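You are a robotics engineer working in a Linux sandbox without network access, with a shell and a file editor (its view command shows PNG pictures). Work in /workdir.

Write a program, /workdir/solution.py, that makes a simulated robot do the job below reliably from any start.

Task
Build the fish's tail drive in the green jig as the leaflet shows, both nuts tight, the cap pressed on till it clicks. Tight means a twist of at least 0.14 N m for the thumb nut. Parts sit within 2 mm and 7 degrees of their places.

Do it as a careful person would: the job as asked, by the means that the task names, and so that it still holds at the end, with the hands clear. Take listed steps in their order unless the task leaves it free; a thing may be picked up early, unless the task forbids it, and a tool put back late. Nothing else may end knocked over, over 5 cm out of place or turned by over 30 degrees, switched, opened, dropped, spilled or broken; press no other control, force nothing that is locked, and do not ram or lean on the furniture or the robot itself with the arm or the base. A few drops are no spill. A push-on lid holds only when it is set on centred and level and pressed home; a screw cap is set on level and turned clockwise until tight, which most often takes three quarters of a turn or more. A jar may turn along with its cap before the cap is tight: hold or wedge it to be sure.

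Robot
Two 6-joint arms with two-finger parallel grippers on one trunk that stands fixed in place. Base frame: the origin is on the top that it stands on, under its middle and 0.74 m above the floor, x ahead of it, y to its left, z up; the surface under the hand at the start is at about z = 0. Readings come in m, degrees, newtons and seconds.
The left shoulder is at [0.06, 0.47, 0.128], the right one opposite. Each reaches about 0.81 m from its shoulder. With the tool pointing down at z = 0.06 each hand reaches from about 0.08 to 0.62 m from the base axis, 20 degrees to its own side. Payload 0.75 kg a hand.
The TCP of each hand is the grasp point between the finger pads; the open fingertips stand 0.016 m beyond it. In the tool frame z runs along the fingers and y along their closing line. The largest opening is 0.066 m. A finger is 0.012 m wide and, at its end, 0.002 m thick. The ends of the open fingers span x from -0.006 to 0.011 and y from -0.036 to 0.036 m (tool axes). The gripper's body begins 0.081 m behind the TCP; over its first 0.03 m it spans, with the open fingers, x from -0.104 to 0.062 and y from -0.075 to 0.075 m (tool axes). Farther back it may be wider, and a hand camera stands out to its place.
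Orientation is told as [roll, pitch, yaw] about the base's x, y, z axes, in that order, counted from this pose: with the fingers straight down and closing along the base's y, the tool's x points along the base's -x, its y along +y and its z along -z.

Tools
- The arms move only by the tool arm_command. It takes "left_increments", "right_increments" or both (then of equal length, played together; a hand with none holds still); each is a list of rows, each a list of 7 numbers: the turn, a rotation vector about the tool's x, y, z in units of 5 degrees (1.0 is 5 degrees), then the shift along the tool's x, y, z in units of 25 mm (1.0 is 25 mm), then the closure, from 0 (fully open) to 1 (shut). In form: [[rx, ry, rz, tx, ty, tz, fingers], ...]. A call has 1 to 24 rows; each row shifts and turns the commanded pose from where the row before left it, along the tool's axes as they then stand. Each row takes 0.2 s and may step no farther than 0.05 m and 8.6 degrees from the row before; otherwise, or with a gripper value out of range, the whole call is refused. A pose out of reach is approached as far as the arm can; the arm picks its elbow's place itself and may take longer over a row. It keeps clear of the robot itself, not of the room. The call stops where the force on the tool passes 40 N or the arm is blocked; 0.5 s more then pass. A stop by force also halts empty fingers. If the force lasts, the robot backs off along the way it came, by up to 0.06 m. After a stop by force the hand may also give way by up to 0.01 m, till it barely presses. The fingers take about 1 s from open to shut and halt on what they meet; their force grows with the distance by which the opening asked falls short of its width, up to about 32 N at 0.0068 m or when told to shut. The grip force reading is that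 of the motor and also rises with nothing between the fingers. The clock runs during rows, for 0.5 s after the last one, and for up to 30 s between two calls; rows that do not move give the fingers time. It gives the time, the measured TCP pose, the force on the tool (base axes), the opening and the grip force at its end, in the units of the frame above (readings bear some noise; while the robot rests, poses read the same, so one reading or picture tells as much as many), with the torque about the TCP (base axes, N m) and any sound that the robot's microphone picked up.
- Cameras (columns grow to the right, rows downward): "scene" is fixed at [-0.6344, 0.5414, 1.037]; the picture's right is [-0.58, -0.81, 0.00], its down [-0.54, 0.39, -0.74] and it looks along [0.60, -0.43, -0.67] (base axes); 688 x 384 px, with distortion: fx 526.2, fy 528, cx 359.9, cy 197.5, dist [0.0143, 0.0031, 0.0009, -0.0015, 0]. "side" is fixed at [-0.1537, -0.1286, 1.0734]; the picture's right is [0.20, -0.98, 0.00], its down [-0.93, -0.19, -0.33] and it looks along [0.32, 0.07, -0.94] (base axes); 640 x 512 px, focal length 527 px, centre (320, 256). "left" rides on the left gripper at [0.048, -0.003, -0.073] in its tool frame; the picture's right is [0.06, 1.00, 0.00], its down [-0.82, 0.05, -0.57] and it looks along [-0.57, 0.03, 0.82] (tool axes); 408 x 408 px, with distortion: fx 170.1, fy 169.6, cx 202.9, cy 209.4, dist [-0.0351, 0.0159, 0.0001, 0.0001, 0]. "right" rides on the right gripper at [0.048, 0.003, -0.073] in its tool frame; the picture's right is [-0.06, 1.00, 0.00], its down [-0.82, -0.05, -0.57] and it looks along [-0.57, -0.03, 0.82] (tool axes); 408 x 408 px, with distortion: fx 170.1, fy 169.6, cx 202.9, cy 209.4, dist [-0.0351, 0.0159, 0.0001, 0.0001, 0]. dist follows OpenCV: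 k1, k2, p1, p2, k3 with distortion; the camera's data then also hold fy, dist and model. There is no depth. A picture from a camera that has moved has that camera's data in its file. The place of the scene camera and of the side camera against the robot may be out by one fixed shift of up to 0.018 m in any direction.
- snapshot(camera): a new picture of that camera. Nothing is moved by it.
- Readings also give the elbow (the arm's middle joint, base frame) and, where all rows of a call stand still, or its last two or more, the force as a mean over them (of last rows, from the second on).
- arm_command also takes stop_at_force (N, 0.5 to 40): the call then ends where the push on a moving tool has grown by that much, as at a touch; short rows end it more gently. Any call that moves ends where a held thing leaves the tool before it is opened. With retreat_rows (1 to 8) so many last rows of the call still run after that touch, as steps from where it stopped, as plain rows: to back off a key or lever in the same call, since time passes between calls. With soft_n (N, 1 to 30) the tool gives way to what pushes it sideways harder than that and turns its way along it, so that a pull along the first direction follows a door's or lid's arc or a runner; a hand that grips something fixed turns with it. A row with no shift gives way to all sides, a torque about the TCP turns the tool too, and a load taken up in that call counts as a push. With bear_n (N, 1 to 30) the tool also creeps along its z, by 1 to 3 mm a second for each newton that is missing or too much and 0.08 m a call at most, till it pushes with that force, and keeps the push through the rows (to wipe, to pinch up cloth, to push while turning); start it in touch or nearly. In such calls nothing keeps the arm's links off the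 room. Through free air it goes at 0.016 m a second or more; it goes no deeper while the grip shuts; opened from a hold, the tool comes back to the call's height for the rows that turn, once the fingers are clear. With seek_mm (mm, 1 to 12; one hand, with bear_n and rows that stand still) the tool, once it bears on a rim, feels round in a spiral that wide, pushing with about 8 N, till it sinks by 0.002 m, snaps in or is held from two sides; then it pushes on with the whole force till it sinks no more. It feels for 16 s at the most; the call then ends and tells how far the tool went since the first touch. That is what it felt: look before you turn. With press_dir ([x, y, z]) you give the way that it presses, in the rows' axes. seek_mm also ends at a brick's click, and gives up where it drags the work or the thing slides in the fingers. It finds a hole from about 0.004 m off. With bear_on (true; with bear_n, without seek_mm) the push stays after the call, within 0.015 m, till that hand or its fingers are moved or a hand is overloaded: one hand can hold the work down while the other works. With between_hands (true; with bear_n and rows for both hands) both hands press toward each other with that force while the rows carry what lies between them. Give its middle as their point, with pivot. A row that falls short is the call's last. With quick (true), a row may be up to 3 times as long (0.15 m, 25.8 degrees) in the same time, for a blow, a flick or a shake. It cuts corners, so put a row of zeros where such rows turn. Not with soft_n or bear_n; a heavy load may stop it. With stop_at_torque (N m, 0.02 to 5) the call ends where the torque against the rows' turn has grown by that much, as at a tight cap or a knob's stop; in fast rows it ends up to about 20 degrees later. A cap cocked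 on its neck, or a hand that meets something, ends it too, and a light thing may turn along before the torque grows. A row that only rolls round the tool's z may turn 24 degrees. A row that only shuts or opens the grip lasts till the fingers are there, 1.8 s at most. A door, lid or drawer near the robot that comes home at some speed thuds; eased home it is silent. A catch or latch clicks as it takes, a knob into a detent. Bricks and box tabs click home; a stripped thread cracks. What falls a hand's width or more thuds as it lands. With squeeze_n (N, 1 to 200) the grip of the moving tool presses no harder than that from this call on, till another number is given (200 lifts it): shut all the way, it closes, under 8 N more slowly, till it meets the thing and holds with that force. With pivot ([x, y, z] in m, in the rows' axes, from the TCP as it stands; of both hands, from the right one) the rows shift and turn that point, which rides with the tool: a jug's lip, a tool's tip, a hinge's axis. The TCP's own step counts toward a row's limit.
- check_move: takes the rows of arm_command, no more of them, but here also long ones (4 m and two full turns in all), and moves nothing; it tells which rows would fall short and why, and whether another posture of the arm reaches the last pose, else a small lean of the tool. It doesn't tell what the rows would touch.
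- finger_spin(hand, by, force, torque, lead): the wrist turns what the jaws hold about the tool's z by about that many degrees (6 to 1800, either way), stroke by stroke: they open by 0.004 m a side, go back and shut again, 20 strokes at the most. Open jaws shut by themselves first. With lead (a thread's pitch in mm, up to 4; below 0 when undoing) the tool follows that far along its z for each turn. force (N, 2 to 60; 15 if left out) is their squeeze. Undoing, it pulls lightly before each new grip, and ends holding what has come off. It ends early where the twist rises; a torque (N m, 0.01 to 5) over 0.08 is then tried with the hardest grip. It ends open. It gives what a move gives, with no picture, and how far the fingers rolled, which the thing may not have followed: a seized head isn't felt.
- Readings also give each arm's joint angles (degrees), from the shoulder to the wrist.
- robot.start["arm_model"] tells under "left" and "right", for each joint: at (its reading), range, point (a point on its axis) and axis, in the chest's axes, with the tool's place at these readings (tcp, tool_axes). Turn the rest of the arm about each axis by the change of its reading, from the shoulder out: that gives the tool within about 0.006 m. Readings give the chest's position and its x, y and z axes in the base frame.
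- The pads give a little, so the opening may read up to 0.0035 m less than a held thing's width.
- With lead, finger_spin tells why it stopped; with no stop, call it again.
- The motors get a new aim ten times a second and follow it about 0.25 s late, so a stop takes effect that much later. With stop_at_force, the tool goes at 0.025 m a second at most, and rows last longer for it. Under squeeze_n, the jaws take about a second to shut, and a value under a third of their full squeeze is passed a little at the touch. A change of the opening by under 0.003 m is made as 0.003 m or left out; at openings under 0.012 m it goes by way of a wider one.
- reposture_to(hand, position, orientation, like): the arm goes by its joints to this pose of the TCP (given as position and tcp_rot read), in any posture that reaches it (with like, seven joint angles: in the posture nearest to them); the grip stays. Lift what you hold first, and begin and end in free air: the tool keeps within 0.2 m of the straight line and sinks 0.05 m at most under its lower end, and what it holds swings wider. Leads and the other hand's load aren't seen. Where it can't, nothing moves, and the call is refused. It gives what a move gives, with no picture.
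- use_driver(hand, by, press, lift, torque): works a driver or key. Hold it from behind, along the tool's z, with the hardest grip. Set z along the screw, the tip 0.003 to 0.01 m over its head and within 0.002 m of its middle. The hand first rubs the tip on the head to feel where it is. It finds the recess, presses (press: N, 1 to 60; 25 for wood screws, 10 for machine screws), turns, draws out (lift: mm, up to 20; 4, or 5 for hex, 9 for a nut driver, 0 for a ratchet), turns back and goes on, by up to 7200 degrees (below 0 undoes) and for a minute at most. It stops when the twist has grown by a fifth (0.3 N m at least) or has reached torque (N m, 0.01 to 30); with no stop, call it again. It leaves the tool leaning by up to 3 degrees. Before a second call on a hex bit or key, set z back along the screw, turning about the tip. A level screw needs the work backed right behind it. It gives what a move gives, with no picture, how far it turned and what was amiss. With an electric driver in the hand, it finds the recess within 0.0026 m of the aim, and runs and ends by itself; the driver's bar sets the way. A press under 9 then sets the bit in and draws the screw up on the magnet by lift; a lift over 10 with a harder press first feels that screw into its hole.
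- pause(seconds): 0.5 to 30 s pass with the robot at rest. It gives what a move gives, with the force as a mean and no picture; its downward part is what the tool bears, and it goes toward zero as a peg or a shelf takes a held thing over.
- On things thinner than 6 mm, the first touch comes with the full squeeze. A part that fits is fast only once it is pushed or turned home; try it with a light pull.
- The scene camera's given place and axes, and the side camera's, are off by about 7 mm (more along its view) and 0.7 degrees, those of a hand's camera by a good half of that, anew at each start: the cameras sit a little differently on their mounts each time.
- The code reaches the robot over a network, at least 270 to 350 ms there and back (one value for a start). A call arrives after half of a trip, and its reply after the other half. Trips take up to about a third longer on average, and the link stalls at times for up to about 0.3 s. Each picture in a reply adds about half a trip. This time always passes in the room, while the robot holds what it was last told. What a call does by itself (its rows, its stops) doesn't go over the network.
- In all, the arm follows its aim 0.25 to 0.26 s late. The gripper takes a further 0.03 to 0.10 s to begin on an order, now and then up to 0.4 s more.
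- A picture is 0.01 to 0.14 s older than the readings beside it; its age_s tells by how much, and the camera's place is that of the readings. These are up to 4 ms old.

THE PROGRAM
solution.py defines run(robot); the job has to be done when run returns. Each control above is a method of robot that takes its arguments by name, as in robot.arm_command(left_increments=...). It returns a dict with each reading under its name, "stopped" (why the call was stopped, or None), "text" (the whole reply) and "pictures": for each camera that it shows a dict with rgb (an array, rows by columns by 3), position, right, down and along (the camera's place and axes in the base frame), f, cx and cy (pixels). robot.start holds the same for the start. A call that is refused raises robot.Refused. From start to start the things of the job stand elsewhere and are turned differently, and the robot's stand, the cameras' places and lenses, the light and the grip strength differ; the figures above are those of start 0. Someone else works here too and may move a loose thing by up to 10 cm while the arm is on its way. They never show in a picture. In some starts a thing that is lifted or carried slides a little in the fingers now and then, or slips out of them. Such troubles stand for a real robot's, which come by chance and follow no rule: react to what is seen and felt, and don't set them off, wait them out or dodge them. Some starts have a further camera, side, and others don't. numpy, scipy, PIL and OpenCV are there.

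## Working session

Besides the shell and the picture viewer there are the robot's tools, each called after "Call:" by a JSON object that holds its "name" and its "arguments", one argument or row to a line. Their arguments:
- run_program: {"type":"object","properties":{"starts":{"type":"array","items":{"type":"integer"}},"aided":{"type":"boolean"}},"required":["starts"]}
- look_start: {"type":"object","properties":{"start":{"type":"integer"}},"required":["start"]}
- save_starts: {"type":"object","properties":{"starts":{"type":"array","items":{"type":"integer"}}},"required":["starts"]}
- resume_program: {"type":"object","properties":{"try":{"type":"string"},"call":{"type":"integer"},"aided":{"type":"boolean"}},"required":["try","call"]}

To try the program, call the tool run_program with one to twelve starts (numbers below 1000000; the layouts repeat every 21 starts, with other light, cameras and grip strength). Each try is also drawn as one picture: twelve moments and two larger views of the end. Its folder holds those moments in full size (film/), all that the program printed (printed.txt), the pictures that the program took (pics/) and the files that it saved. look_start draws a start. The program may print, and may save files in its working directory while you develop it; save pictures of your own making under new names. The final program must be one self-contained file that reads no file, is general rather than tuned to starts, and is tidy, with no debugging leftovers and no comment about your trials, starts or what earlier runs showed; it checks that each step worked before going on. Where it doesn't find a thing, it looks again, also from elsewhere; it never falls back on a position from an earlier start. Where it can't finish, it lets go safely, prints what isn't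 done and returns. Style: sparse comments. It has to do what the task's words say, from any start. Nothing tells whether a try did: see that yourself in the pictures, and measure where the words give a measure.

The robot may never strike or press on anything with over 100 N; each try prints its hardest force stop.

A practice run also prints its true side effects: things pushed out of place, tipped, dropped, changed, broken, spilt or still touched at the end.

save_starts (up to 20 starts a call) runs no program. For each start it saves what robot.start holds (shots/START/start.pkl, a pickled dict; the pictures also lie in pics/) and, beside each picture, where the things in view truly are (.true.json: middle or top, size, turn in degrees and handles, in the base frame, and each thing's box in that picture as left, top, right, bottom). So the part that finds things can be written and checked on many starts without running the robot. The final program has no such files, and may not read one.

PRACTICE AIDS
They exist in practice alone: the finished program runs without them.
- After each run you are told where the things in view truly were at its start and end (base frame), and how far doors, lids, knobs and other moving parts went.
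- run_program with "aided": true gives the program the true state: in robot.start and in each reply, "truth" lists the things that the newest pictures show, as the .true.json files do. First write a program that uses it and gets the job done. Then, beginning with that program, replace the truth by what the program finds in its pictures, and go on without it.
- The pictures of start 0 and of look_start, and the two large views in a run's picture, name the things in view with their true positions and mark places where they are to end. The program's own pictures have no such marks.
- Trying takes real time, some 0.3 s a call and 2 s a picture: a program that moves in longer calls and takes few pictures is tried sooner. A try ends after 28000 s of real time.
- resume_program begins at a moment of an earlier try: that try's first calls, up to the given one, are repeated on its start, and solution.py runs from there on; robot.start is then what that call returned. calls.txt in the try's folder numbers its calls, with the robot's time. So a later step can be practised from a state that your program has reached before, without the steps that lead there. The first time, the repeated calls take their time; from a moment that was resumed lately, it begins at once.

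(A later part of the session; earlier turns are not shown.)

```bash
cd /workdir; cat src/m_pick.py
```

```text
# ---------------------------------------------------------------- picking

# First guesses of how a part has slid in the fingers: across them and out of them (mm), and swung (degrees).
SLIDES = [(0, 0, 0), (0, 0, 12), (0, 0, -12), (0, 0, 24), (0, 0, -24), (0, 5, 0), (0, -4, 0),
          (4, 2, 0), (-4, 2, 0), (9, 1, 0), (-9, 1, 0)]


def level(T):
    return flat(*T[:3, 3], yaw_of(T))


def carried(frame, sigma):
    """Covariance, in a body's frame, of twists that have this spread in another frame."""
    R, p = frame[:3, :3], frame[:3, 3]
    M = np.block([[R, np.cross(p, R.T).T], [np.zeros((3, 3)), R]])
    return M @ np.diag(np.square(sigma)) @ M.T


def in_hand(name, grip, slide, depth=3 * MM):
    """A held part, free to slide along the pads by about so many mm and to swing between them."""
    part, side = PARTS[name], aslant(grip)
    swing = 0.5 if name in ('cap', 'fin') and not side else 2.0
    sigma = np.r_[np.array([0.7 * slide, 0.2, slide]) * MM, np.array([0.4, swing * slide, 0.4]) * DEG]
    pad = inv(grip) @ shift(part.pad, 0, TIP - 0.004)
    spread = carried(pad, sigma) + carried(shift(pad[0, 3] * side), doubt(0, 0, 0, 3 * (side or not part.flats)))
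    if name == 'motor':
        spread += carried(pose(turn([0, np.pi / 2, 0]), MESH[name].middle), doubt(0, 0, 0, 5))
    return Body(MESH[kind(name)], grip, spread, True, depth=depth)


def backed(T, hold, by):
    """The tool's pose drawn back from a part: upward, or along the fingers if they hold it from its side."""
    return T @ shift(z=-by) if aslant(hold) else shift(z=by) @ T


def phased(sighting, name):
    """Tries the first body with its teeth turned by parts of their pitch."""
    if PARTS[name].teeth:
        step = np.eye(len(sighting.x))[sighting.slots[0] + 5] * 2 * np.pi / PARTS[name].teeth / 5
        window = sighting.frame(sighting.x)
        if window:
            sighting.x = max((sighting.x + k * step for k in range(-2, 3)),
                             key=lambda x: sighting.match(x, 1, window).gain())
            sighting.refine((1,))
    return sighting


def matches(sightings, scale=1):
    """Renders several fits to one view in the same window."""
    windows = np.array([sighting.frame(sighting.x) or (0, 0, 8, 8) for sighting in sightings])
    low, high = windows[:, :2].min(0), (windows[:, :2] + windows[:, 2:]).max(0)
    return (sighting.match(sighting.x, scale, (*low, *(high - low))) for sighting in sightings)


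def likeliest(sightings, scale=1):
    return sightings[np.argmax([match.gain() for match in matches(sightings, scale)])]


class Picker(Planner):
    """Picks parts up and puts them down."""

    def sight_loose(self, arm, name, reach):
        """Looks at a part that lies near its noted place, and notes it anew."""
        view, mesh, sightings = look(arm), MESH[kind(name)], []
        for T in self.guesses(view, name, reach):
            bodies = [Body(mesh, T, self.loose_doubt(name, T))]
            if T[2, 3] > 0.006 and not tumbled(T):
                bodies.append(Body(MESH[SUPPORTS[name]], flat(*T[:2, 3], 0, yaw_of(T)), doubt(6, 0.7, 0.3, 6)))
            sightings.append(phased(Sighting(view, bodies, len(bodies), doubt(0.1, 0.1, 0.2, 0.1),
                                             coarse_scales(view, bodies[0]) if reach else ()), name))
        best = sightings and likeliest(sightings)
        if not best or best.share() < min(0.25, 0.95 - best.coloured()):
            return None
        self.note(name, best.seen() if tumbled(best.seen()) else level(best.seen()))
        return best

    def loose_doubt(self, name, T):
        if not tumbled(T):
            return doubt(8 if name == 'fin' else 3, 1, 0.3, 8)
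        sigma = doubt(8, 6, 10, 8) if name == 'fin' and name in self.upset else doubt(3, 1, 3, 6)
        return carried(inv(T) @ shift(*T[:3, 3]), sigma)

    def guesses(self, view, name, reach):
        """Poses from which to fit a loose part: as noted, turned another way, off its support, or tumbled."""
        noted, mesh, upset = self.things[name], MESH[kind(name)], name in self.upset
        if not reach or name == 'fin' or tumbled(noted) and not upset:
            yield noted
            if not upset:
                return
        view = self.cleared([view], name)[0]
        if name in ('chassis', 'bridge'):
            tries = [(shift(z=z - noted[2, 3]) @ noted, 36 * DEG) for z in (0, 0.012)[:1 + (name == 'bridge')]]
        else:
            poses = postures(kind(name), apply(noted, mesh.middle)[:2], True) if upset else [shift(z=-noted[2, 3]) @ noted]
            tries = [(T, sweep_of(kind(name), T)) for T in poses]
        for guess, sweep in tries:
            for score, T in search(view, mesh, guess, reach, sweep):
                if score > 0.8 * SIGNS[kind(name)][4]:
                    yield T
                    if name in ('chassis', 'bridge'):
                        yield T @ flat(0, 0, 0, np.pi)

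    def hunt(self, arm, name):
        """Looks for a part from above its last place, then all over the table."""
        last = self.things.pop(name, None)
        self.upset.add(name)
        if last is not None:
            views = []
            for yaw in (0, 120, -120):
                goal = self.lookout(arm, last[:2, 3], yaw * DEG, HIGH if name == 'fin' else 0.17)
                if goal is not None:
                    self.space(self.use(arm)).go(goal)
                    views.append(look(arm))
                if len(views) > 1 + (name == 'fin') and self.find(name, views):
                    return
        views = [view for arm in self.arms for view in self.tour(self.use(arm))]
        if not self.find(name, views):
            raise Trouble(f'the {name} is nowhere to be seen')

    def lookout(self, arm, spot, angle, height):
        """A clear pose from which the hand looks down on a spot, turned by about that angle from facing outward."""
        out, space = spot - arm.chain.base[:2], self.space(arm).alone()
        for z in np.arange(height, HIGH + MM, 0.035):
            for back in (0, 0.04, 0.08):
                place = arm.chain.base[:2] + out * np.clip(norm(out) - back, 0.2, 0.47) / norm(out)
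                goal = pointing_down((*place, z), np.arctan2(out[1], out[0]) + angle)
                q = arm.joints(goal)
                if q is not None and space.clearance(q) > 0.025:
                    return goal
        return None

    def examine(self, name):
        """Looks from close above at a part that may have tumbled."""
        spot = apply(self.things[name], MESH[kind(name)].middle)[:2]
        arm = min(self.arms, key=lambda arm: abs(norm(spot - arm.chain.base[:2]) - 0.3))
        for yaw in (0, 120, -120) * (kind(name) in TUMBLES):
            goal = self.lookout(arm, spot, yaw * DEG, 0.12 if name == 'fin' else 0.065)
            if goal is not None:
                self.use(arm).sync()
                arm.set_gap(OPEN)
                self.space(arm).go(goal)
                if self.sight_loose(arm, name, 0.03):
                    break
        self.upset.discard(name)

    def approach(self, name):
        """Brings a hand over the part; gives the grasp."""
        part, arm = PARTS[name], self.arms[0]
        for _ in range(8):
            if name not in self.things:
                self.hunt(arm, name)
            if name in self.upset:
                self.examine(name)
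            before, grasp = self.things[name], self.plan(name)
            arm = grasp.arm
            if arm is None:
                self.upset.add(name)
                raise Trouble(f'no hand can take the {name} where it lies')
            self.spoilt.append([arm, before @ grasp.hold, 1.0])
            self.use(arm).sync()
            arm.set_gap(opening(grasp.width))
            top = apply(before, MESH[kind(name)].points)[:, 2].max() - apply(before @ grasp.hold, (0, 0, TIP))[2]
            self.space(arm).go(shift(z=top + 0.014) @ before @ grasp.hold)
            if not self.sight_loose(arm, name, 0.014):
                self.hunt(arm, name)
                continue
            change = inv(before) @ self.things[name]
            if tilt_of(change) < 20 * DEG and (part.alike < 90 * DEG or abs(yaw_of(change)) < 20 * DEG):
                hold = self.kept(name, before, grasp.hold)
                if arm.reaches(self.things[name] @ hold):
                    return grasp._replace(hold=hold)
                self.spoilt[-1][2] = np.inf
        raise Trouble(f'the {name} does not show clearly')

    def kept(self, name, before, hold):
        """The hold on a part that was noted anew; the hand does not turn along with a round one."""
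        T, part = self.things[name], PARTS[name]
        if tumbled(T):
            tool = before @ hold
            holds = part.waist_holds(T, np.arctan2(tool[2, 0], -tool[2, 2]), heading(tool))
            return min((hold for hold, _ in holds), key=lambda hold: norm(T @ hold - tool))
        return hold if part.flats else flat(0, 0, 0, yaw_of(before) - yaw_of(T)) @ hold

    def grasp(self, name):
        part = PARTS[name]
        _, arm, hold, width = self.approach(name)
        raised = shift(z=self.higher + 1.2 * MM * (part.tips[2] < MM and not self.support(name)))
        goal = raised @ self.things[name] @ hold
        arm.straight(shift(z=arm.tool[2, 3] - goal[2, 3]) @ goal)
        for _ in range(4):
            arm.through([shift(z=0.008) @ goal, goal])
            before = self.things[name]
            if not self.sight_loose(arm, name, 0):
                self.upset.add(name)
                raise Trouble(f'the {name} is not between the fingers')
            hold = self.kept(name, before, hold)
            goal = raised @ self.things[name] @ hold
            miss = arm.miss(goal)
            if norm(miss[:3]) < 1.6 * MM and abs(miss[5]) < 2 * DEG:
                break
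        grip = inv(goal) @ self.things[name]
        pad = apply(inv(grip), (0, 0, TIP))
        grip[[0, 2], 3] += (apply(inv(arm.tool) @ self.things[name], pad) - (0, 0, TIP))[[0, 2]]
        self.origin = self.things[name]
        gap = self.shut(arm, name, grip, width)
        if not arm.load:
            self.upset.add(name)
            self.higher = np.clip(self.higher + 1.5 * MM * np.sign(gap - width), -1.5 * MM, 3 * MM)
            raise Trouble(f'the fingers did not close on the {name}')
        self.higher = 0.0
        return arm

    def shut(self, arm, name, grip, width):
        """Closes the fingers on a part, and opens them again unless they hold it; gives the gap that they reached."""
        before = arm.gap
        arm.set_gap(0)
        arm.send([arm.aim_q] * 3)
        gap, arm.load, arm.width = arm.gap, (name, grip), width
        if not arm.holds:
            arm.load = None
            arm.set_gap(before)
        return gap

    def pick(self, name):
        if name != 'fin' and name in self.things:
            self.make_room(self.things[name][:3, 3], lambda: self.plan(name).cost)
        arm = self.grasp(name)
        arm.straight(shift(z=0.025) @ arm.tool, 0.04)
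        self.keep_hold(arm)
        sighting = phased(Sighting(look(arm), [in_hand(*arm.load, 0.8)], scales=(3, 2, 1)), name)
        slid = self.slid(sighting)
        arm.load = name, sighting.placed(0) if slid is None else slid
        return arm

    def keep_hold(self, arm):
        if not arm.holds:
            raise Trouble(f'the {arm.load[0]} has slipped')

    def slid(self, sighting):
        """The held part's pose if it has clearly slid or swung out of the one that was fitted, or else None."""
        view, name, grip = sighting.view, sighting.view.arm.load[0], sighting.placed(0)
        backdrop = [Body(body.members, sighting.seen(k)) for k, body in enumerate(sighting.bodies) if k]
        pivot, tool = shift(PARTS[name].pad, 0, TIP - 0.004), doubt(0.1, 0.1, 0.05, 0.05)
        scale = 2 if PARTS[name].ends > 0.03 else 1
        loose = in_hand(name, grip, 5.0, (6 if name == 'fin' else 2.5 / scale) * MM)
        guesses = [pivot @ pose(turn([0, pitch * DEG, 0]), (x * MM, 0, z * MM)) @ inv(pivot) @ grip for x, z, pitch in SLIDES]
        best = likeliest([Sighting(view, [loose] + backdrop, 1, tool, (), (2 * scale + 1, scale + 1), guess)
                          for guess in guesses], scale)
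        best.refine(range(scale, 0, -1))
        phased(best, name)
        before, after = (apply(inv(view.arm.mount), T[:3, 3]) for T in (grip, best.placed(0)))
        swing = turn_vector(best.placed(0)[:3, :3] @ grip[:3, :3].T)[1]
        if norm(np.cross(before, after)) < MM * norm(before) and abs(swing) < 3 * DEG:
            return best.placed(0) if norm(after - before) > 4 * MM else None
        kept = Sighting(view, [in_hand(name, grip, 0.3)] + backdrop, 1, tool, scales=(1,))
        needed = 0.3 if 1 - best.share() < 0.8 * (1 - kept.share()) else 0.6
        return best.placed(0) if Match.lead(*matches([best, kept])) > needed else None

    def release(self, arm):
        name, grip = arm.load
        self.things[name] = arm.tool @ grip
        arm.load = None
        arm.set_gap(min(max(arm.gap + 0.012, 0.026 * (name == 'fin')), OPEN))
        arm.straight(backed(arm.tool, grip, 0.055 if name == 'fin' else 0.03), 0.05, False)
        arm.sync()

    def put_down(self, arm):
        (name, grip), place = arm.load, self.berth(self.use(arm))
        self.space(arm).go(shift(z=0.025) @ place @ inv(grip))
        self.keep_hold(arm)
        arm.straight(shift(z=-1.5 * MM) @ place @ inv(grip), 0.02, False)
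        self.release(arm)
        self.things[name] = settled(place)
        if aslant(grip) or name == 'fin':
            self.upset.add(name)

    def make_room(self, spot, cost):
        """Slides the fin on its stand, staying near its place, if that lowers the cost of some work at a spot."""
        def cost_after(step):
            self.note('fin', shift(*step) @ here)
            after = cost()
            self.note('fin', here)
            return after

        if not self.support('fin') or (now := cost()) < 3:
            return
        here = self.things['fin']
        home = here if self.fin_home is None else self.fin_home
        own = np.concatenate(self.clouds(set(self.things) - {'fin', 'stand'}))
        tree, sail = KDTree(np.concatenate(self.clouds(['fin', 'stand']))), own[own[:, 2] > 0.13, :2]
        least = min(tree.query(own)[0].min(), 0.009) - MM
        steps = [(home - here)[:3, 3] + spin(angle) @ [length, 0, 0]
                 for angle in np.arange(0, 360, 15) * DEG for length in (0.022, 0.032, 0.04)]
        steps = [step for step in steps if all(tree.query(own + step * k / 6)[0].min() > least for k in range(1, 7))]
        steps.sort(key=lambda step: -np.linalg.norm(sail + step[:2] - spot[:2], axis=1).min())
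        step = min(steps[:12] + [np.zeros(3)], key=cost_after)
        if cost_after(step) < now - 1.2:
            arm = self.grasp('fin')
            self.fin_home = home
            try:
                arm.straight(shift(*step) @ arm.tool, 0.03, False)
            finally:
                self.release(arm)
                self.note('fin', level(shift(z=0.012 - self.things['fin'][2, 3]) @ self.things['fin']))
            self.sight_loose(arm, 'fin', 0.014)
```

```bash
cd /workdir; cat src/n_build.py src/o_fasten.py
```

```text
# ---------------------------------------------------------------- placing

NUDGES = [(0, 0), (0, 0), (1, 0), (-1, 0), (0, 0), (0, 1), (0, -1), (2, 0), (-2, 0)]


class Builder(Picker):
    """Sets parts in their places."""

    def works(self, without=None):
        """What is built so far: the jig, the chassis with its fixed parts, and those that swing on it."""
        jig = Body(MESH['jig'], self.things['jig'])
        built = {name: T for name, T in self.built.items() if name != without}
        if not built:
            return [jig]
        chassis = Body([(MESH[kind(name)], T) for name, T in built.items() if name not in SWINGING],
                       self.things['chassis'], doubt(0.5, 0.3, 0.15, 0.3))
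        if 'sector' not in built:
            return [jig, chassis]
        shaft = PARTS['sector'].seat
        swinging = [(MESH[name], inv(shaft) @ T) for name, T in built.items() if name in SWINGING]
        return [jig, chassis, Body(swinging, shaft @ flat(0, 0, 0, self.swing), doubt(0.2, 0.4, 0.5, 2.5), on=chassis)]

    def sight_works(self, view, bodies, name, scales=()):
        """Fits a body and the works; gives the sighting and the seat of that part as the arm has it now."""
        sighting = Sighting(view, bodies, len(bodies), doubt(1.5, 1.5, 0.4, 0.4), scales=(*scales, 3, 2, 1))
        if len(bodies) == 2:
            return sighting, self.nest(sighting.seen(1))
        if len(bodies) == 4 and sighting.share(3) > 0.3:
            self.swing = wrap(yaw_of(sighting.seen(3)) - yaw_of(sighting.seen(2)))
        return sighting, sighting.seen(2) @ self.place(name)

    def aim(self, arm, yaw, entered=False):
        """Looks at the held part and the works; gives the pose that the part has to reach."""
        self.keep_hold(arm)
        name, grip = arm.load
        side = self.side_view(self.rig.other(arm)) if name == 'fin' else None
        view = look(arm)
        sighting, seat = self.sight_works(view, [in_hand(name, grip, 0.6)] + self.works(), name)
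        moved = side and self.sight_beside(side, inv(seat) @ arm.tool @ sighting.placed(0))
        if moved is not None:
            moved = inv(arm.tool) @ seat @ moved
        elif not entered:
            moved = self.slid(sighting)
        if moved is not None:
            sighting, seat = self.sight_works(view, [in_hand(name, moved, 0.6)] + self.works(), name)
        arm.load = name, sighting.placed(0)
        return seat @ flat(0, 0, 0, yaw)

    def side_view(self, arm):
        """A picture from that hand of the face of the fin, which the hand that holds it sees only edge on."""
        seat, space = self.seat('fin'), self.space(arm, OPEN)
        across = yaw_of(seat) + np.pi / 2 * np.sign(seat[:3, 1] @ (seat[:3, 3] - arm.chain.base))
        for distance, angle in itertools.product((0.25, 0.28, 0.32, 0.36), np.array([0, 20, -20, 40, -40]) * DEG):
            goal = pointing_down((*seat[:2, 3], HIGH - 0.02), across + angle) @ shift(distance)
            if parked(arm) and (q := arm.joints(goal)) is not None and space.clearance(q) > 0.02:
                arm.sync()
                arm.set_gap(OPEN)
                self.space(arm).go(goal)
        return None if parked(arm) else look(arm)

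    def sight_beside(self, view, off):
        """The pose in its seat of the held fin, as a view of its face corrects this one, or None."""
        works, place = self.works(), self.place('fin')
        sigma = carried(shift(*PARTS['fin'].tips), doubt(5, 5, 10, 0.05) * [1, 0.02, 1, 0.005, 1, 1])
        body = Body(MESH['fin'], self.seat('fin') @ off, sigma)
        rough = Sighting(view, [body], coarse=coarse_scales(view, body), scales=(2,))
        body = Body(MESH['fin'], place @ off, sigma, on=works[1])
        sighting = Sighting(view, [body] + works, 4, doubt(2, 2, 0.5, 0.5), scales=(3, 2, 1),
                            start=body.pose @ twist(rough.x[7:13]))
        if sighting.share() < 0.4 or sighting.coloured() < 0.6:
            return None
        return inv(sighting.placed(2) @ place) @ sighting.placed(0)

    def offset(self, arm, seat):
        """How far the held part is beside its seat, and over it, at the worse end."""
        name, grip = arm.load
        ends = np.array([[1, 0, 0], [-1, 0, 0]]) * PARTS[name].ends
        off = apply(arm.tool @ grip, ends) - apply(seat, ends)
        return np.linalg.norm(off[:, :2], axis=1).max(), off[:, 2].max()

    def wiggle(self, arm, seat, depth):
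        """Turns and shifts the held part to and fro about its seat while it is let down by that depth."""
        name, grip = arm.load
        angle = min(1.2 * MM / max(PARTS[name].ends, MM), 3.5 * DEG)
        there = shift(z=self.offset(arm, seat)[1] - depth) @ seat
        figure = [(0, 0, 1), (0, 0, -1), (1, 0, 0), (-1, 0, 0), (0, 1, 0), (0, -1, 0),
                  (1, 0, 1), (-1, 0, -1), (0, 0, 0)]
        arm.dither([there @ flat(1.2 * MM * x, 1.2 * MM * y, 0, angle * yaw) @ inv(grip) for x, y, yaw in figure])

    def offer(self, arm, yaw, nudge, seek):
        """Lets the part down into the mouth of its seat; gives the seat if it has entered."""
        part = PARTS[arm.load[0]]
        seat = self.aim(arm, yaw)
        nudge = shift(*spin(heading(arm.tool)) @ nudge)
        goal = nudge @ seat @ inv(arm.load[1])
        for tries_left in (2, 1, 0):
            arm.straight(shift(z=part.entry + 3 * MM) @ goal, 0.03)
            if self.offset(arm, nudge @ seat)[0] < 0.7 * MM or not tries_left:
                break
            arm.straight(shift(z=part.entry + 7 * MM) @ goal)
        # Under the fin the shaft tips a little even if the pegs have not entered.
        inside = part.entry - 5 * MM * (arm.load[0] == 'fin')
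        arm.straight(shift(z=inside - 3.5 * MM) @ goal, 0.02, False)
        for remedy in ['wiggle'] * part.flats + ['seek'] * seek + [None]:
            if part.ends:
                seat = self.aim(arm, yaw)
            if self.offset(arm, seat)[1] < inside - 1.8 * MM:
                return seat
            if remedy == 'wiggle':
                back = (nudge @ seat - arm.tool @ arm.load[1])[:2, 3]
                self.wiggle(arm, shift(*back.clip(-2 * MM, 2 * MM)) @ nudge @ seat, 3.5 * MM)
            elif remedy == 'seek':
                arm.feel(bear_n=3, seek_mm=3)
        return None

    def lower(self, arm, seat, yaw):
        """Takes a part that has entered its seat on down; tells whether it may be let go."""
        name, grip = arm.load
        # Fingers that hold a part from its side would meet the seat before the part does.
        short = 4 * MM * aslant(grip)
        goal, drop = shift(z=short - MM) @ seat @ inv(grip), PARTS[name].drop
        goal[:2, 3] += ((arm.tool @ grip)[:2, 3] - seat[:2, 3]) / 2
        try:
            arm.straight(goal, 0.03, False)
            for allowed in (1.5 * MM, min(drop, 5 * MM), min(drop, 5 * MM)):
                seat = self.aim(arm, yaw, True)
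                height = self.offset(arm, seat)[1]
                if height < allowed + short:
                    return True
                self.wiggle(arm, seat, min(height + 2 * MM, 6 * MM))
            return self.offset(arm, self.aim(arm, yaw, True))[1] < drop
        except Trouble:
            # A gear that is pulled back up its pin may take the chassis along.
            if name in GEARS:
                return True
            raise

    def insert(self, arm):
        name, grip = arm.load
        part = PARTS[name]
        options = (self.seating(self.work_space(arm, name), name, inv(grip), spare) for spare in (1, 0))
        yaw = next((yaw for cost, yaw in options if cost < np.inf), None)
        if yaw is None or not seatable(name, grip, arm.width):
            return False
        over = shift(z=part.entry + part.over + 9 * MM) @ self.seat(name) @ flat(0, 0, 0, yaw)
        self.space(self.use(arm)).go(over @ inv(grip))
        for attempt, (x, y) in enumerate(NUDGES):
            # Feeling round on top of a tall pin can tip the chassis, so there it comes last.
            seek = bool(part.seat[2, 3] + part.entry < 0.03 or attempt > 3 and not part.ends)
            seat = self.offer(arm, yaw, np.array([x, y, 0]) * MM, seek)
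            if seat is not None and self.lower(arm, seat, yaw):
                return True
            arm.straight(shift(z=max(over[2, 3] - (arm.tool @ arm.load[1])[2, 3], 4 * MM)) @ arm.tool, 0.03, False)
            arm.sync()
        return False

    def vantage(self, arm, name, unlike=None):
        """Brings the hand to where its camera sees a seat aslant, from beside the chassis if it can."""
        seat, space, options = self.seat(name), self.space(self.use(arm), 0.05).alone(), [(np.inf, None)]
        for back, height in ((0.03, 0.06), (0.06, 0.07), (0.09, 0.08), (0, 0.07), (0.05, 0.15)):
            for angle in np.arange(0, 360, 30) * DEG:
                yaw = yaw_of(self.things['jig']) + angle
                T = pointing_down(seat[:3, 3] + height * UP, yaw) @ shift(back)
                q = arm.joints(T)
                if q is not None and (unlike is None or abs(wrap(yaw - unlike)) > 40 * DEG):
                    options.append((strain(space, T) + 1.5 * np.cos(angle) ** 2 + 0.3 * abs(q[5] - arm.q[5]), T))
            if min(option[0] for option in options) < 2.5:
                break
        goal = min(options, key=cost_of)[1]
        if goal is not None:
            self.space(arm).rise()
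            arm.set_gap(0.05)
            self.space(arm).go(goal)

    def sight_seated(self, view, name):
        """Fits a part that has been let go on its seat; gives the sighting and the part's pose in that seat."""
        def fitted(z, sigma, roll=0, pitch=0):
            T = place @ flat(0, 0, z, yaw) @ pose(turn([roll * DEG, pitch * DEG, 0]))
            body = Body(MESH[kind(name)], T, sigma, on=works[len(works) > 1])
            sighting, sighting.seat = self.sight_works(view, [body] + works, name, (9, 5) * bool(roll))
            return phased(sighting, name)

        part, works = PARTS[name], self.works(name)
        yaw = wrap(yaw_of(self.things[name]) - yaw_of(self.seat(name)))
        place = self.place(name) if len(works) > 1 else inv(self.things['jig']) @ self.seat(name)
        best = likeliest([fitted(z, doubt(0.5 if part.ends else 0.25, 2.5, 1, 3))
                          for z in (self.things[name][2, 3] - self.seat(name)[2, 3], part.entry / 2)])
        off = inv(best.seat) @ best.seen(0)
        if best.share() < 0.4 or tilt_of(off) > 1.5 * DEG or off[2, 3] > 1.5 * MM \
                or name == 'fin' and best.coloured() < 0.85:
            pitch = min(part.entry / (2 * max(part.ends, 0.015)) / DEG, 12)
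            others = [fitted(part.entry * 0.6, doubt(2, 4, 8, 6), 0, k * pitch) for k in (-1, 0, 1)]
            # The tall fin can tip the shaft over as far as its play allows.
            others += [fitted(MM, doubt(3, 2, 8, 8), roll) for roll in (-11, -5, 5, 11) * (name == 'fin')]
            askew = likeliest(others)
            if Match.lead(*matches([askew, best])) > 0.3:
                best = askew
        return best, inv(best.seat) @ best.seen(0)

    def inspect(self, arm, name, rise=0.0):
        """How high a part that has been let go sits over its seat, or None if it is not on it."""
        self.things[name] = self.seat(name) @ flat(0, 0, rise, yaw_of(self.things[name]) - yaw_of(self.seat(name)))
        heights = []
        for unlike in (None, True):
            self.vantage(arm, name, unlike and heading(arm.tool))
            sighting, off = self.sight_seated(look(arm), name)
            beside = norm(off[:2, 3])
            if sighting.share() > max(0.3, 1.1 - sighting.coloured()) and beside < 6 * MM:
                height = apply(off, np.array([[1, 0, 0], [-1, 0, 0]]) * PARTS[name].ends)[:, 2].max() - rise
                centred = name != 'fin' or abs(wrap(self.swing + yaw_of(off), np.pi)) < 4.5 * DEG
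                if height < 1.6 * MM and beside < 2 * MM and tilt_of(off) < (3 if name == 'fin' else 6) * DEG and centred:
                    self.accept(name, off, rise)
                    return 0.0
                heights.append(max(height, MM))
                if tilt_of(off) > 5 * DEG:
                    self.things[name] = self.seat(name) @ off
        return min(heights, default=None)

    def accept(self, name, off, rise):
        if name == 'chassis':
            self.things[name] = self.nest(self.things['jig']) @ flat(*off[:2, 3], 0, yaw_of(off))
            self.built[name] = np.eye(4)
            return
        if name in ('sector', 'arm'):
            self.swing += wrap(yaw_of(off), np.pi)
        yaw = yaw_of(off) * bool(PARTS[name].teeth)
        self.built[name] = PARTS[name].seat @ flat(0, 0, rise, yaw)
        self.things[name] = self.seat(name) @ flat(0, 0, rise, yaw)

    def regrasp(self, name):
        """The best grasp, in the seat's frame, on a part that is on its seat."""
        part, options = PARTS[name], []
        for arm in self.arms:
            space = self.work_space(arm, name)
            for yaw, lean in itertools.product((0, np.pi), np.array([0, 10, -10, 20, -20, 30, -30]) * DEG):
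                cost, turned = self.seating(space, name, part.hold(yaw, lean))
                hold = flat(0, 0, 0, turned) @ part.hold(yaw, lean)
                options.append(Grasp(cost + (lean / (20 * DEG)) ** 2, arm, hold, part.width))
        return min(options, key=cost_of)

    def ease_down(self, name, height, anew):
        """Takes hold again of a part that is not right on its seat, and works it down or keeps it to be set anew."""
        _, arm, hold, width = self.regrasp(name)
        self.use(arm).sync()
        arm.set_gap(0.045 if name == 'fin' else min(width + 0.012, OPEN))
        over = 0.06 if name == 'fin' else 0.03
        self.space(arm).go(shift(z=height + over) @ self.seat(name) @ hold)
        sighting, off = self.sight_seated(look(arm), name)
        yaw = yaw_of(off) - wrap(yaw_of(off), PARTS[name].alike)
        hold = flat(0, 0, 0, -yaw) @ hold
        arm.through([sighting.seen(0) @ shift(z=z) @ hold for z in (over - 0.005, 0)], 0.04)
        self.shut(arm, name, inv(hold), width)
        if not arm.load:
            arm.straight(shift(z=0.03) @ arm.tool, 0.05, False)
        elif anew and name not in GEARS:
            self.loosed = None
            raise Trouble(f'the {name} sat askew')
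        else:
            self.lower(arm, sighting.seat @ flat(0, 0, 0, yaw), yaw)
            self.let_go(arm)

    def let_go(self, arm):
        """Releases a seated part; one on the shaft first turns that to the middle of its swing."""
        name, grip = arm.load
        if name in ('arm', 'fin') and abs(self.swing) > 2 * DEG and not aslant(grip):
            shaft = arm.tool @ grip
            arm.straight(shaft @ flat(0, 0, 0, -self.swing) @ inv(grip), 0.02, False)
            self.swing = 0.0
        self.loosed = arm
        self.release(arm)

    def settle(self, name):
        """Sees to it that a part that was let go over its seat is right down."""
        for anew in (False, True):
            height = self.inspect(self.loosed, name)
            if not height:
                return
            self.ease_down(name, height, anew)
        raise Trouble(f'the {name} was not right down')

    def install(self, name):
        if not self.loosed:
            arm = next((arm for arm in self.arms if arm.load), None) or self.pick(name)
            if not self.insert(arm):
                self.put_down(arm)
                raise Trouble(f'the {name} has to be taken anew')
            self.let_go(arm)
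        if norm((self.things.setdefault(name, self.seat(name)) - self.seat(name))[:2, 3]) < 0.01:
            self.settle(name)
        if name not in self.built:
            self.hunt(self.loosed, name)
        self.loosed = None
        if name not in self.built:
            raise Trouble(f'the {name} fell beside its seat')
        self.spoilt = []

    def recover(self):
        """Brings the hands into free air after a trouble, and notes what they have lost."""
        for arm in self.arms:
            if arm.load:
                self.rig.call('pause', seconds=1.0)
            if arm.load and not arm.holds:
                name, grip = arm.load
                arm.load, self.things[name], self.loosed = None, level(arm.tool @ grip), arm
                self.things[name][2, 3] = min(self.things[name][2, 3], self.seat(name)[2, 3])
            if not arm.load and arm.closure == 1:
                arm.set_gap(min(max(arm.gap + 0.012, 0.026), OPEN))
            self.space(arm).rise()

    def persist(self, step, *arguments):
        for _ in range(12):
            try:
                self.recover()
                return step(*arguments)
            except Trouble as trouble:
                print(f'{trouble}; trying again')
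        raise Trouble('it did not work out in twelve tries')


# ---------------------------------------------------------------- fastening

THREAD = 6 * MM
PITCH = 1 * MM
CLICK = 1.5 * MM


class Fitter(Builder):
    """Does the whole job."""

    def __init__(self, robot):
        super().__init__(robot)
        self.turned, self.drag, self.fast, self.done = {'nut 1': 0.0, 'nut 2': 0.0}, [], set(), []

    def wrist_pose(self, arm, place, angle):
        """The upright pose at a place with the last joint at that angle, or None."""
        out = place - arm.chain.base
        q = arm.joints(pointing_down(place, np.arctan2(out[1], out[0])))
        return None if q is None else pointing_down(place, heading(arm.true(np.r_[q[:5], arm.chain.clockwise * angle])))

    def wrist_range(self, arm, name):
        """The widest range of the last joint in which the hand turns freely on a nut."""
        place = (self.seat(name) @ PARTS[name].hold(0, 0))[:3, 3]
        space, runs = self.work_space(arm, name), [[]]
        for angle in np.arange(-150, 151, 10) * DEG:
            T = self.wrist_pose(arm, place, angle)
            q = None if T is None else arm.joints(T)
            if q is not None and space.clearance(q) > 0.01:
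                runs[-1].append(angle)
            else:
                runs.append([])
        run = max(runs, key=len) or [0.0]
        return run[0], run[-1]

    def tighten(self, name):
        def ease(arm):
            return min(np.ptp(self.wrist_range(arm, name)), np.pi) - 5 * norm(self.seat(name)[:3, 3] - arm.chain.base)

        arm = self.use(max(self.arms, key=ease))
        if name not in self.fast:
            self.screw(arm, name)
        if self.inspect(arm, name, -THREAD) != 0:
            raise Trouble(f'{name} is tight but does not look down')

    def screw(self, arm, name):
        """Turns a nut, stroke by stroke, till it is tight."""
        part, (low, high) = PARTS[name], self.wrist_range(arm, name)
        if high - low < 50 * DEG:
            raise Trouble(f'no room to turn {name}')
        arm.sync()
        arm.set_gap(0.031)
        arm.width, tool = part.width, part.hold(0, 0)[:3, 3]
        self.space(arm).go(self.wrist_pose(arm, self.seat(name)[:3, 3] + tool + 0.024 * UP, low))
        seat = self.sight_seated(look(arm), name)[0].seat
        while self.turned[name] < 12 * 2 * np.pi:
            turns = self.turned[name] / (2 * np.pi)
            goal = self.wrist_pose(arm, seat[:3, 3] + tool - min(turns * PITCH, THREAD) * UP, low)
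            for _ in range(3):
                arm.through([shift(z=0.004) @ goal, goal], 0.04)
                if norm(arm.miss(goal)[:2]) < 0.8 * MM:
                    break
            arm.set_gap(0)
            arm.send([arm.aim_q] * 2)
            if not arm.holds:
                raise Trouble(f'the fingers did not close on {name}')
            arm.send([arm.chain.refine(shift(z=-2 * MM) @ arm.aim, arm.aim_q)])
            start = arm.rolled
            if self.stroke(arm, high, turns + (high - low) / (2 * np.pi) < 4.6):
                self.fast.add(name)
            self.turned[name] += arm.rolled - start
            arm.set_gap(0.031)
            if name in self.fast:
                arm.straight(shift(z=0.03) @ arm.tool, 0.05, False)
                arm.sync()
                return
            arm.sync()
            arm.roll(low - arm.rolled, 23 * DEG)
        raise Trouble(f'{name} does not get tight')

    def stroke(self, arm, high, brisk):
        """Turns a gripped nut clockwise; tells whether it has got tight."""
        if brisk and arm.roll(high - arm.rolled, 20 * DEG, stop_at_torque=0.12):
            self.drag.append(abs(arm.twist))
            return False
        while arm.rolled < high + 12 * DEG:
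            twist = abs(arm.twist) - np.median(self.drag or [0.05])
            if twist > 0.185:
                return True
            if twist < 0.05 and arm.rolled > high - 30 * DEG:
                break
            arm.roll((4 if twist > 0.05 else 12) * DEG, 12 * DEG)
        return False

    def press_cap(self):
        top = self.seat('cap')[:3, 3] + (MESH['cap'].high[2] + TIP) * UP
        options = []
        for arm in self.arms:
            space = self.work_space(arm, 'cap')
            for yaw in np.arange(0, 360, 30) * DEG:
                T = pointing_down(top, yaw) @ shift(-PAD)
                options.append((strain(space, T) + 4 * norm(top - arm.chain.base), arm, T))
        _, arm, goal = min(options, key=cost_of)
        self.use(arm).sync()
        if 'cap' not in self.fast:
            self.press(arm, goal)
        if self.inspect(arm, 'cap', -CLICK) != 0:
            raise Trouble('the cap does not look down')

    def press(self, arm, goal):
        """Bears down on the cap with shut fingers till it clicks."""
        arm.set_gap(0.03)
        self.space(arm).go(shift(z=0.012) @ goal)
        seat = self.sight_seated(look(arm), 'cap')[0].seat
        goal = shift(*(seat[:3, 3] - self.seat('cap')[:3, 3])) @ goal
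        arm.set_gap(0)
        arm.straight(shift(z=2 * MM) @ goal, 0.03)
        # Under load the soft arm gives way outward, which the aim makes up for.
        inward = arm.chain.base[:2] - goal[:2, 3]
        step = shift(*(1.75 * MM * inward / norm(inward)), -5 * MM)
        self.rig.heard, aims = '', [arm.aim_q]
        try:
            while not self.rig.clicked and len(aims) < 14:
                aims.append(arm.chain.refine(step @ arm.aim, arm.aim_q))
                arm.send(aims[-1:])
            arm.send(aims[-2::-1])
        finally:
            if self.rig.clicked:
                self.fast.add('cap')
            arm.straight(shift(z=0.02) @ arm.tool, 0.05, False)
            arm.sync()
        arm.set_gap(0.03)
        if 'cap' not in self.fast:
            raise Trouble('the cap did not click')

    def sort_nuts(self):
        """Gives each stud the nut that is easier to bring, once the fin is out of the way."""
        things = self.things
        if 'nut 1' in things and 'nut 2' in things:
            options = [things, {**things, 'nut 1': things['nut 2'], 'nut 2': things['nut 1']}]
            costs = []
            for option in options:
                self.things = {name: T for name, T in option.items() if name != 'fin'}
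                costs.append(sum(min(self.plan(name).cost, 20) for name in ('nut 1', 'nut 2')))
            self.things = options[np.argmin(costs)]

    def room_to_turn(self, name):
        self.make_room(self.seat(name)[:3, 3],
                       lambda: 420 * DEG / (DEG + max(np.ptp(self.wrist_range(arm, name)) for arm in self.arms)))

    def build(self):
        self.persist(self.take_stock)
        for name in PARTS:
            if name == 'nut 1':
                self.sort_nuts()
            if kind(name) == 'nut':
                self.persist(self.room_to_turn, name)
            self.persist(self.install, name)
            if kind(name) == 'nut':
                self.drag = []
                self.persist(self.tighten, name)
            if name == 'cap':
                self.persist(self.press_cap)
            self.done.append(name)

    def leave(self):
        """Puts down what is still held and takes the hands clear."""
        def unload(arm):
            if arm.load:
                self.put_down(arm)

        for step in (unload, self.park):
            for arm in self.arms:
                with contextlib.suppress(Trouble):
                    self.persist(step, arm)


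def run(robot):
    job = Fitter(robot)
    try:
        job.build()
        print('The tail drive is built.')
    except Exception as error:
        print(f'Stopped: {error!r}. Not done: {", ".join(name for name in PARTS if name not in job.done)}.')
    job.leave()
```

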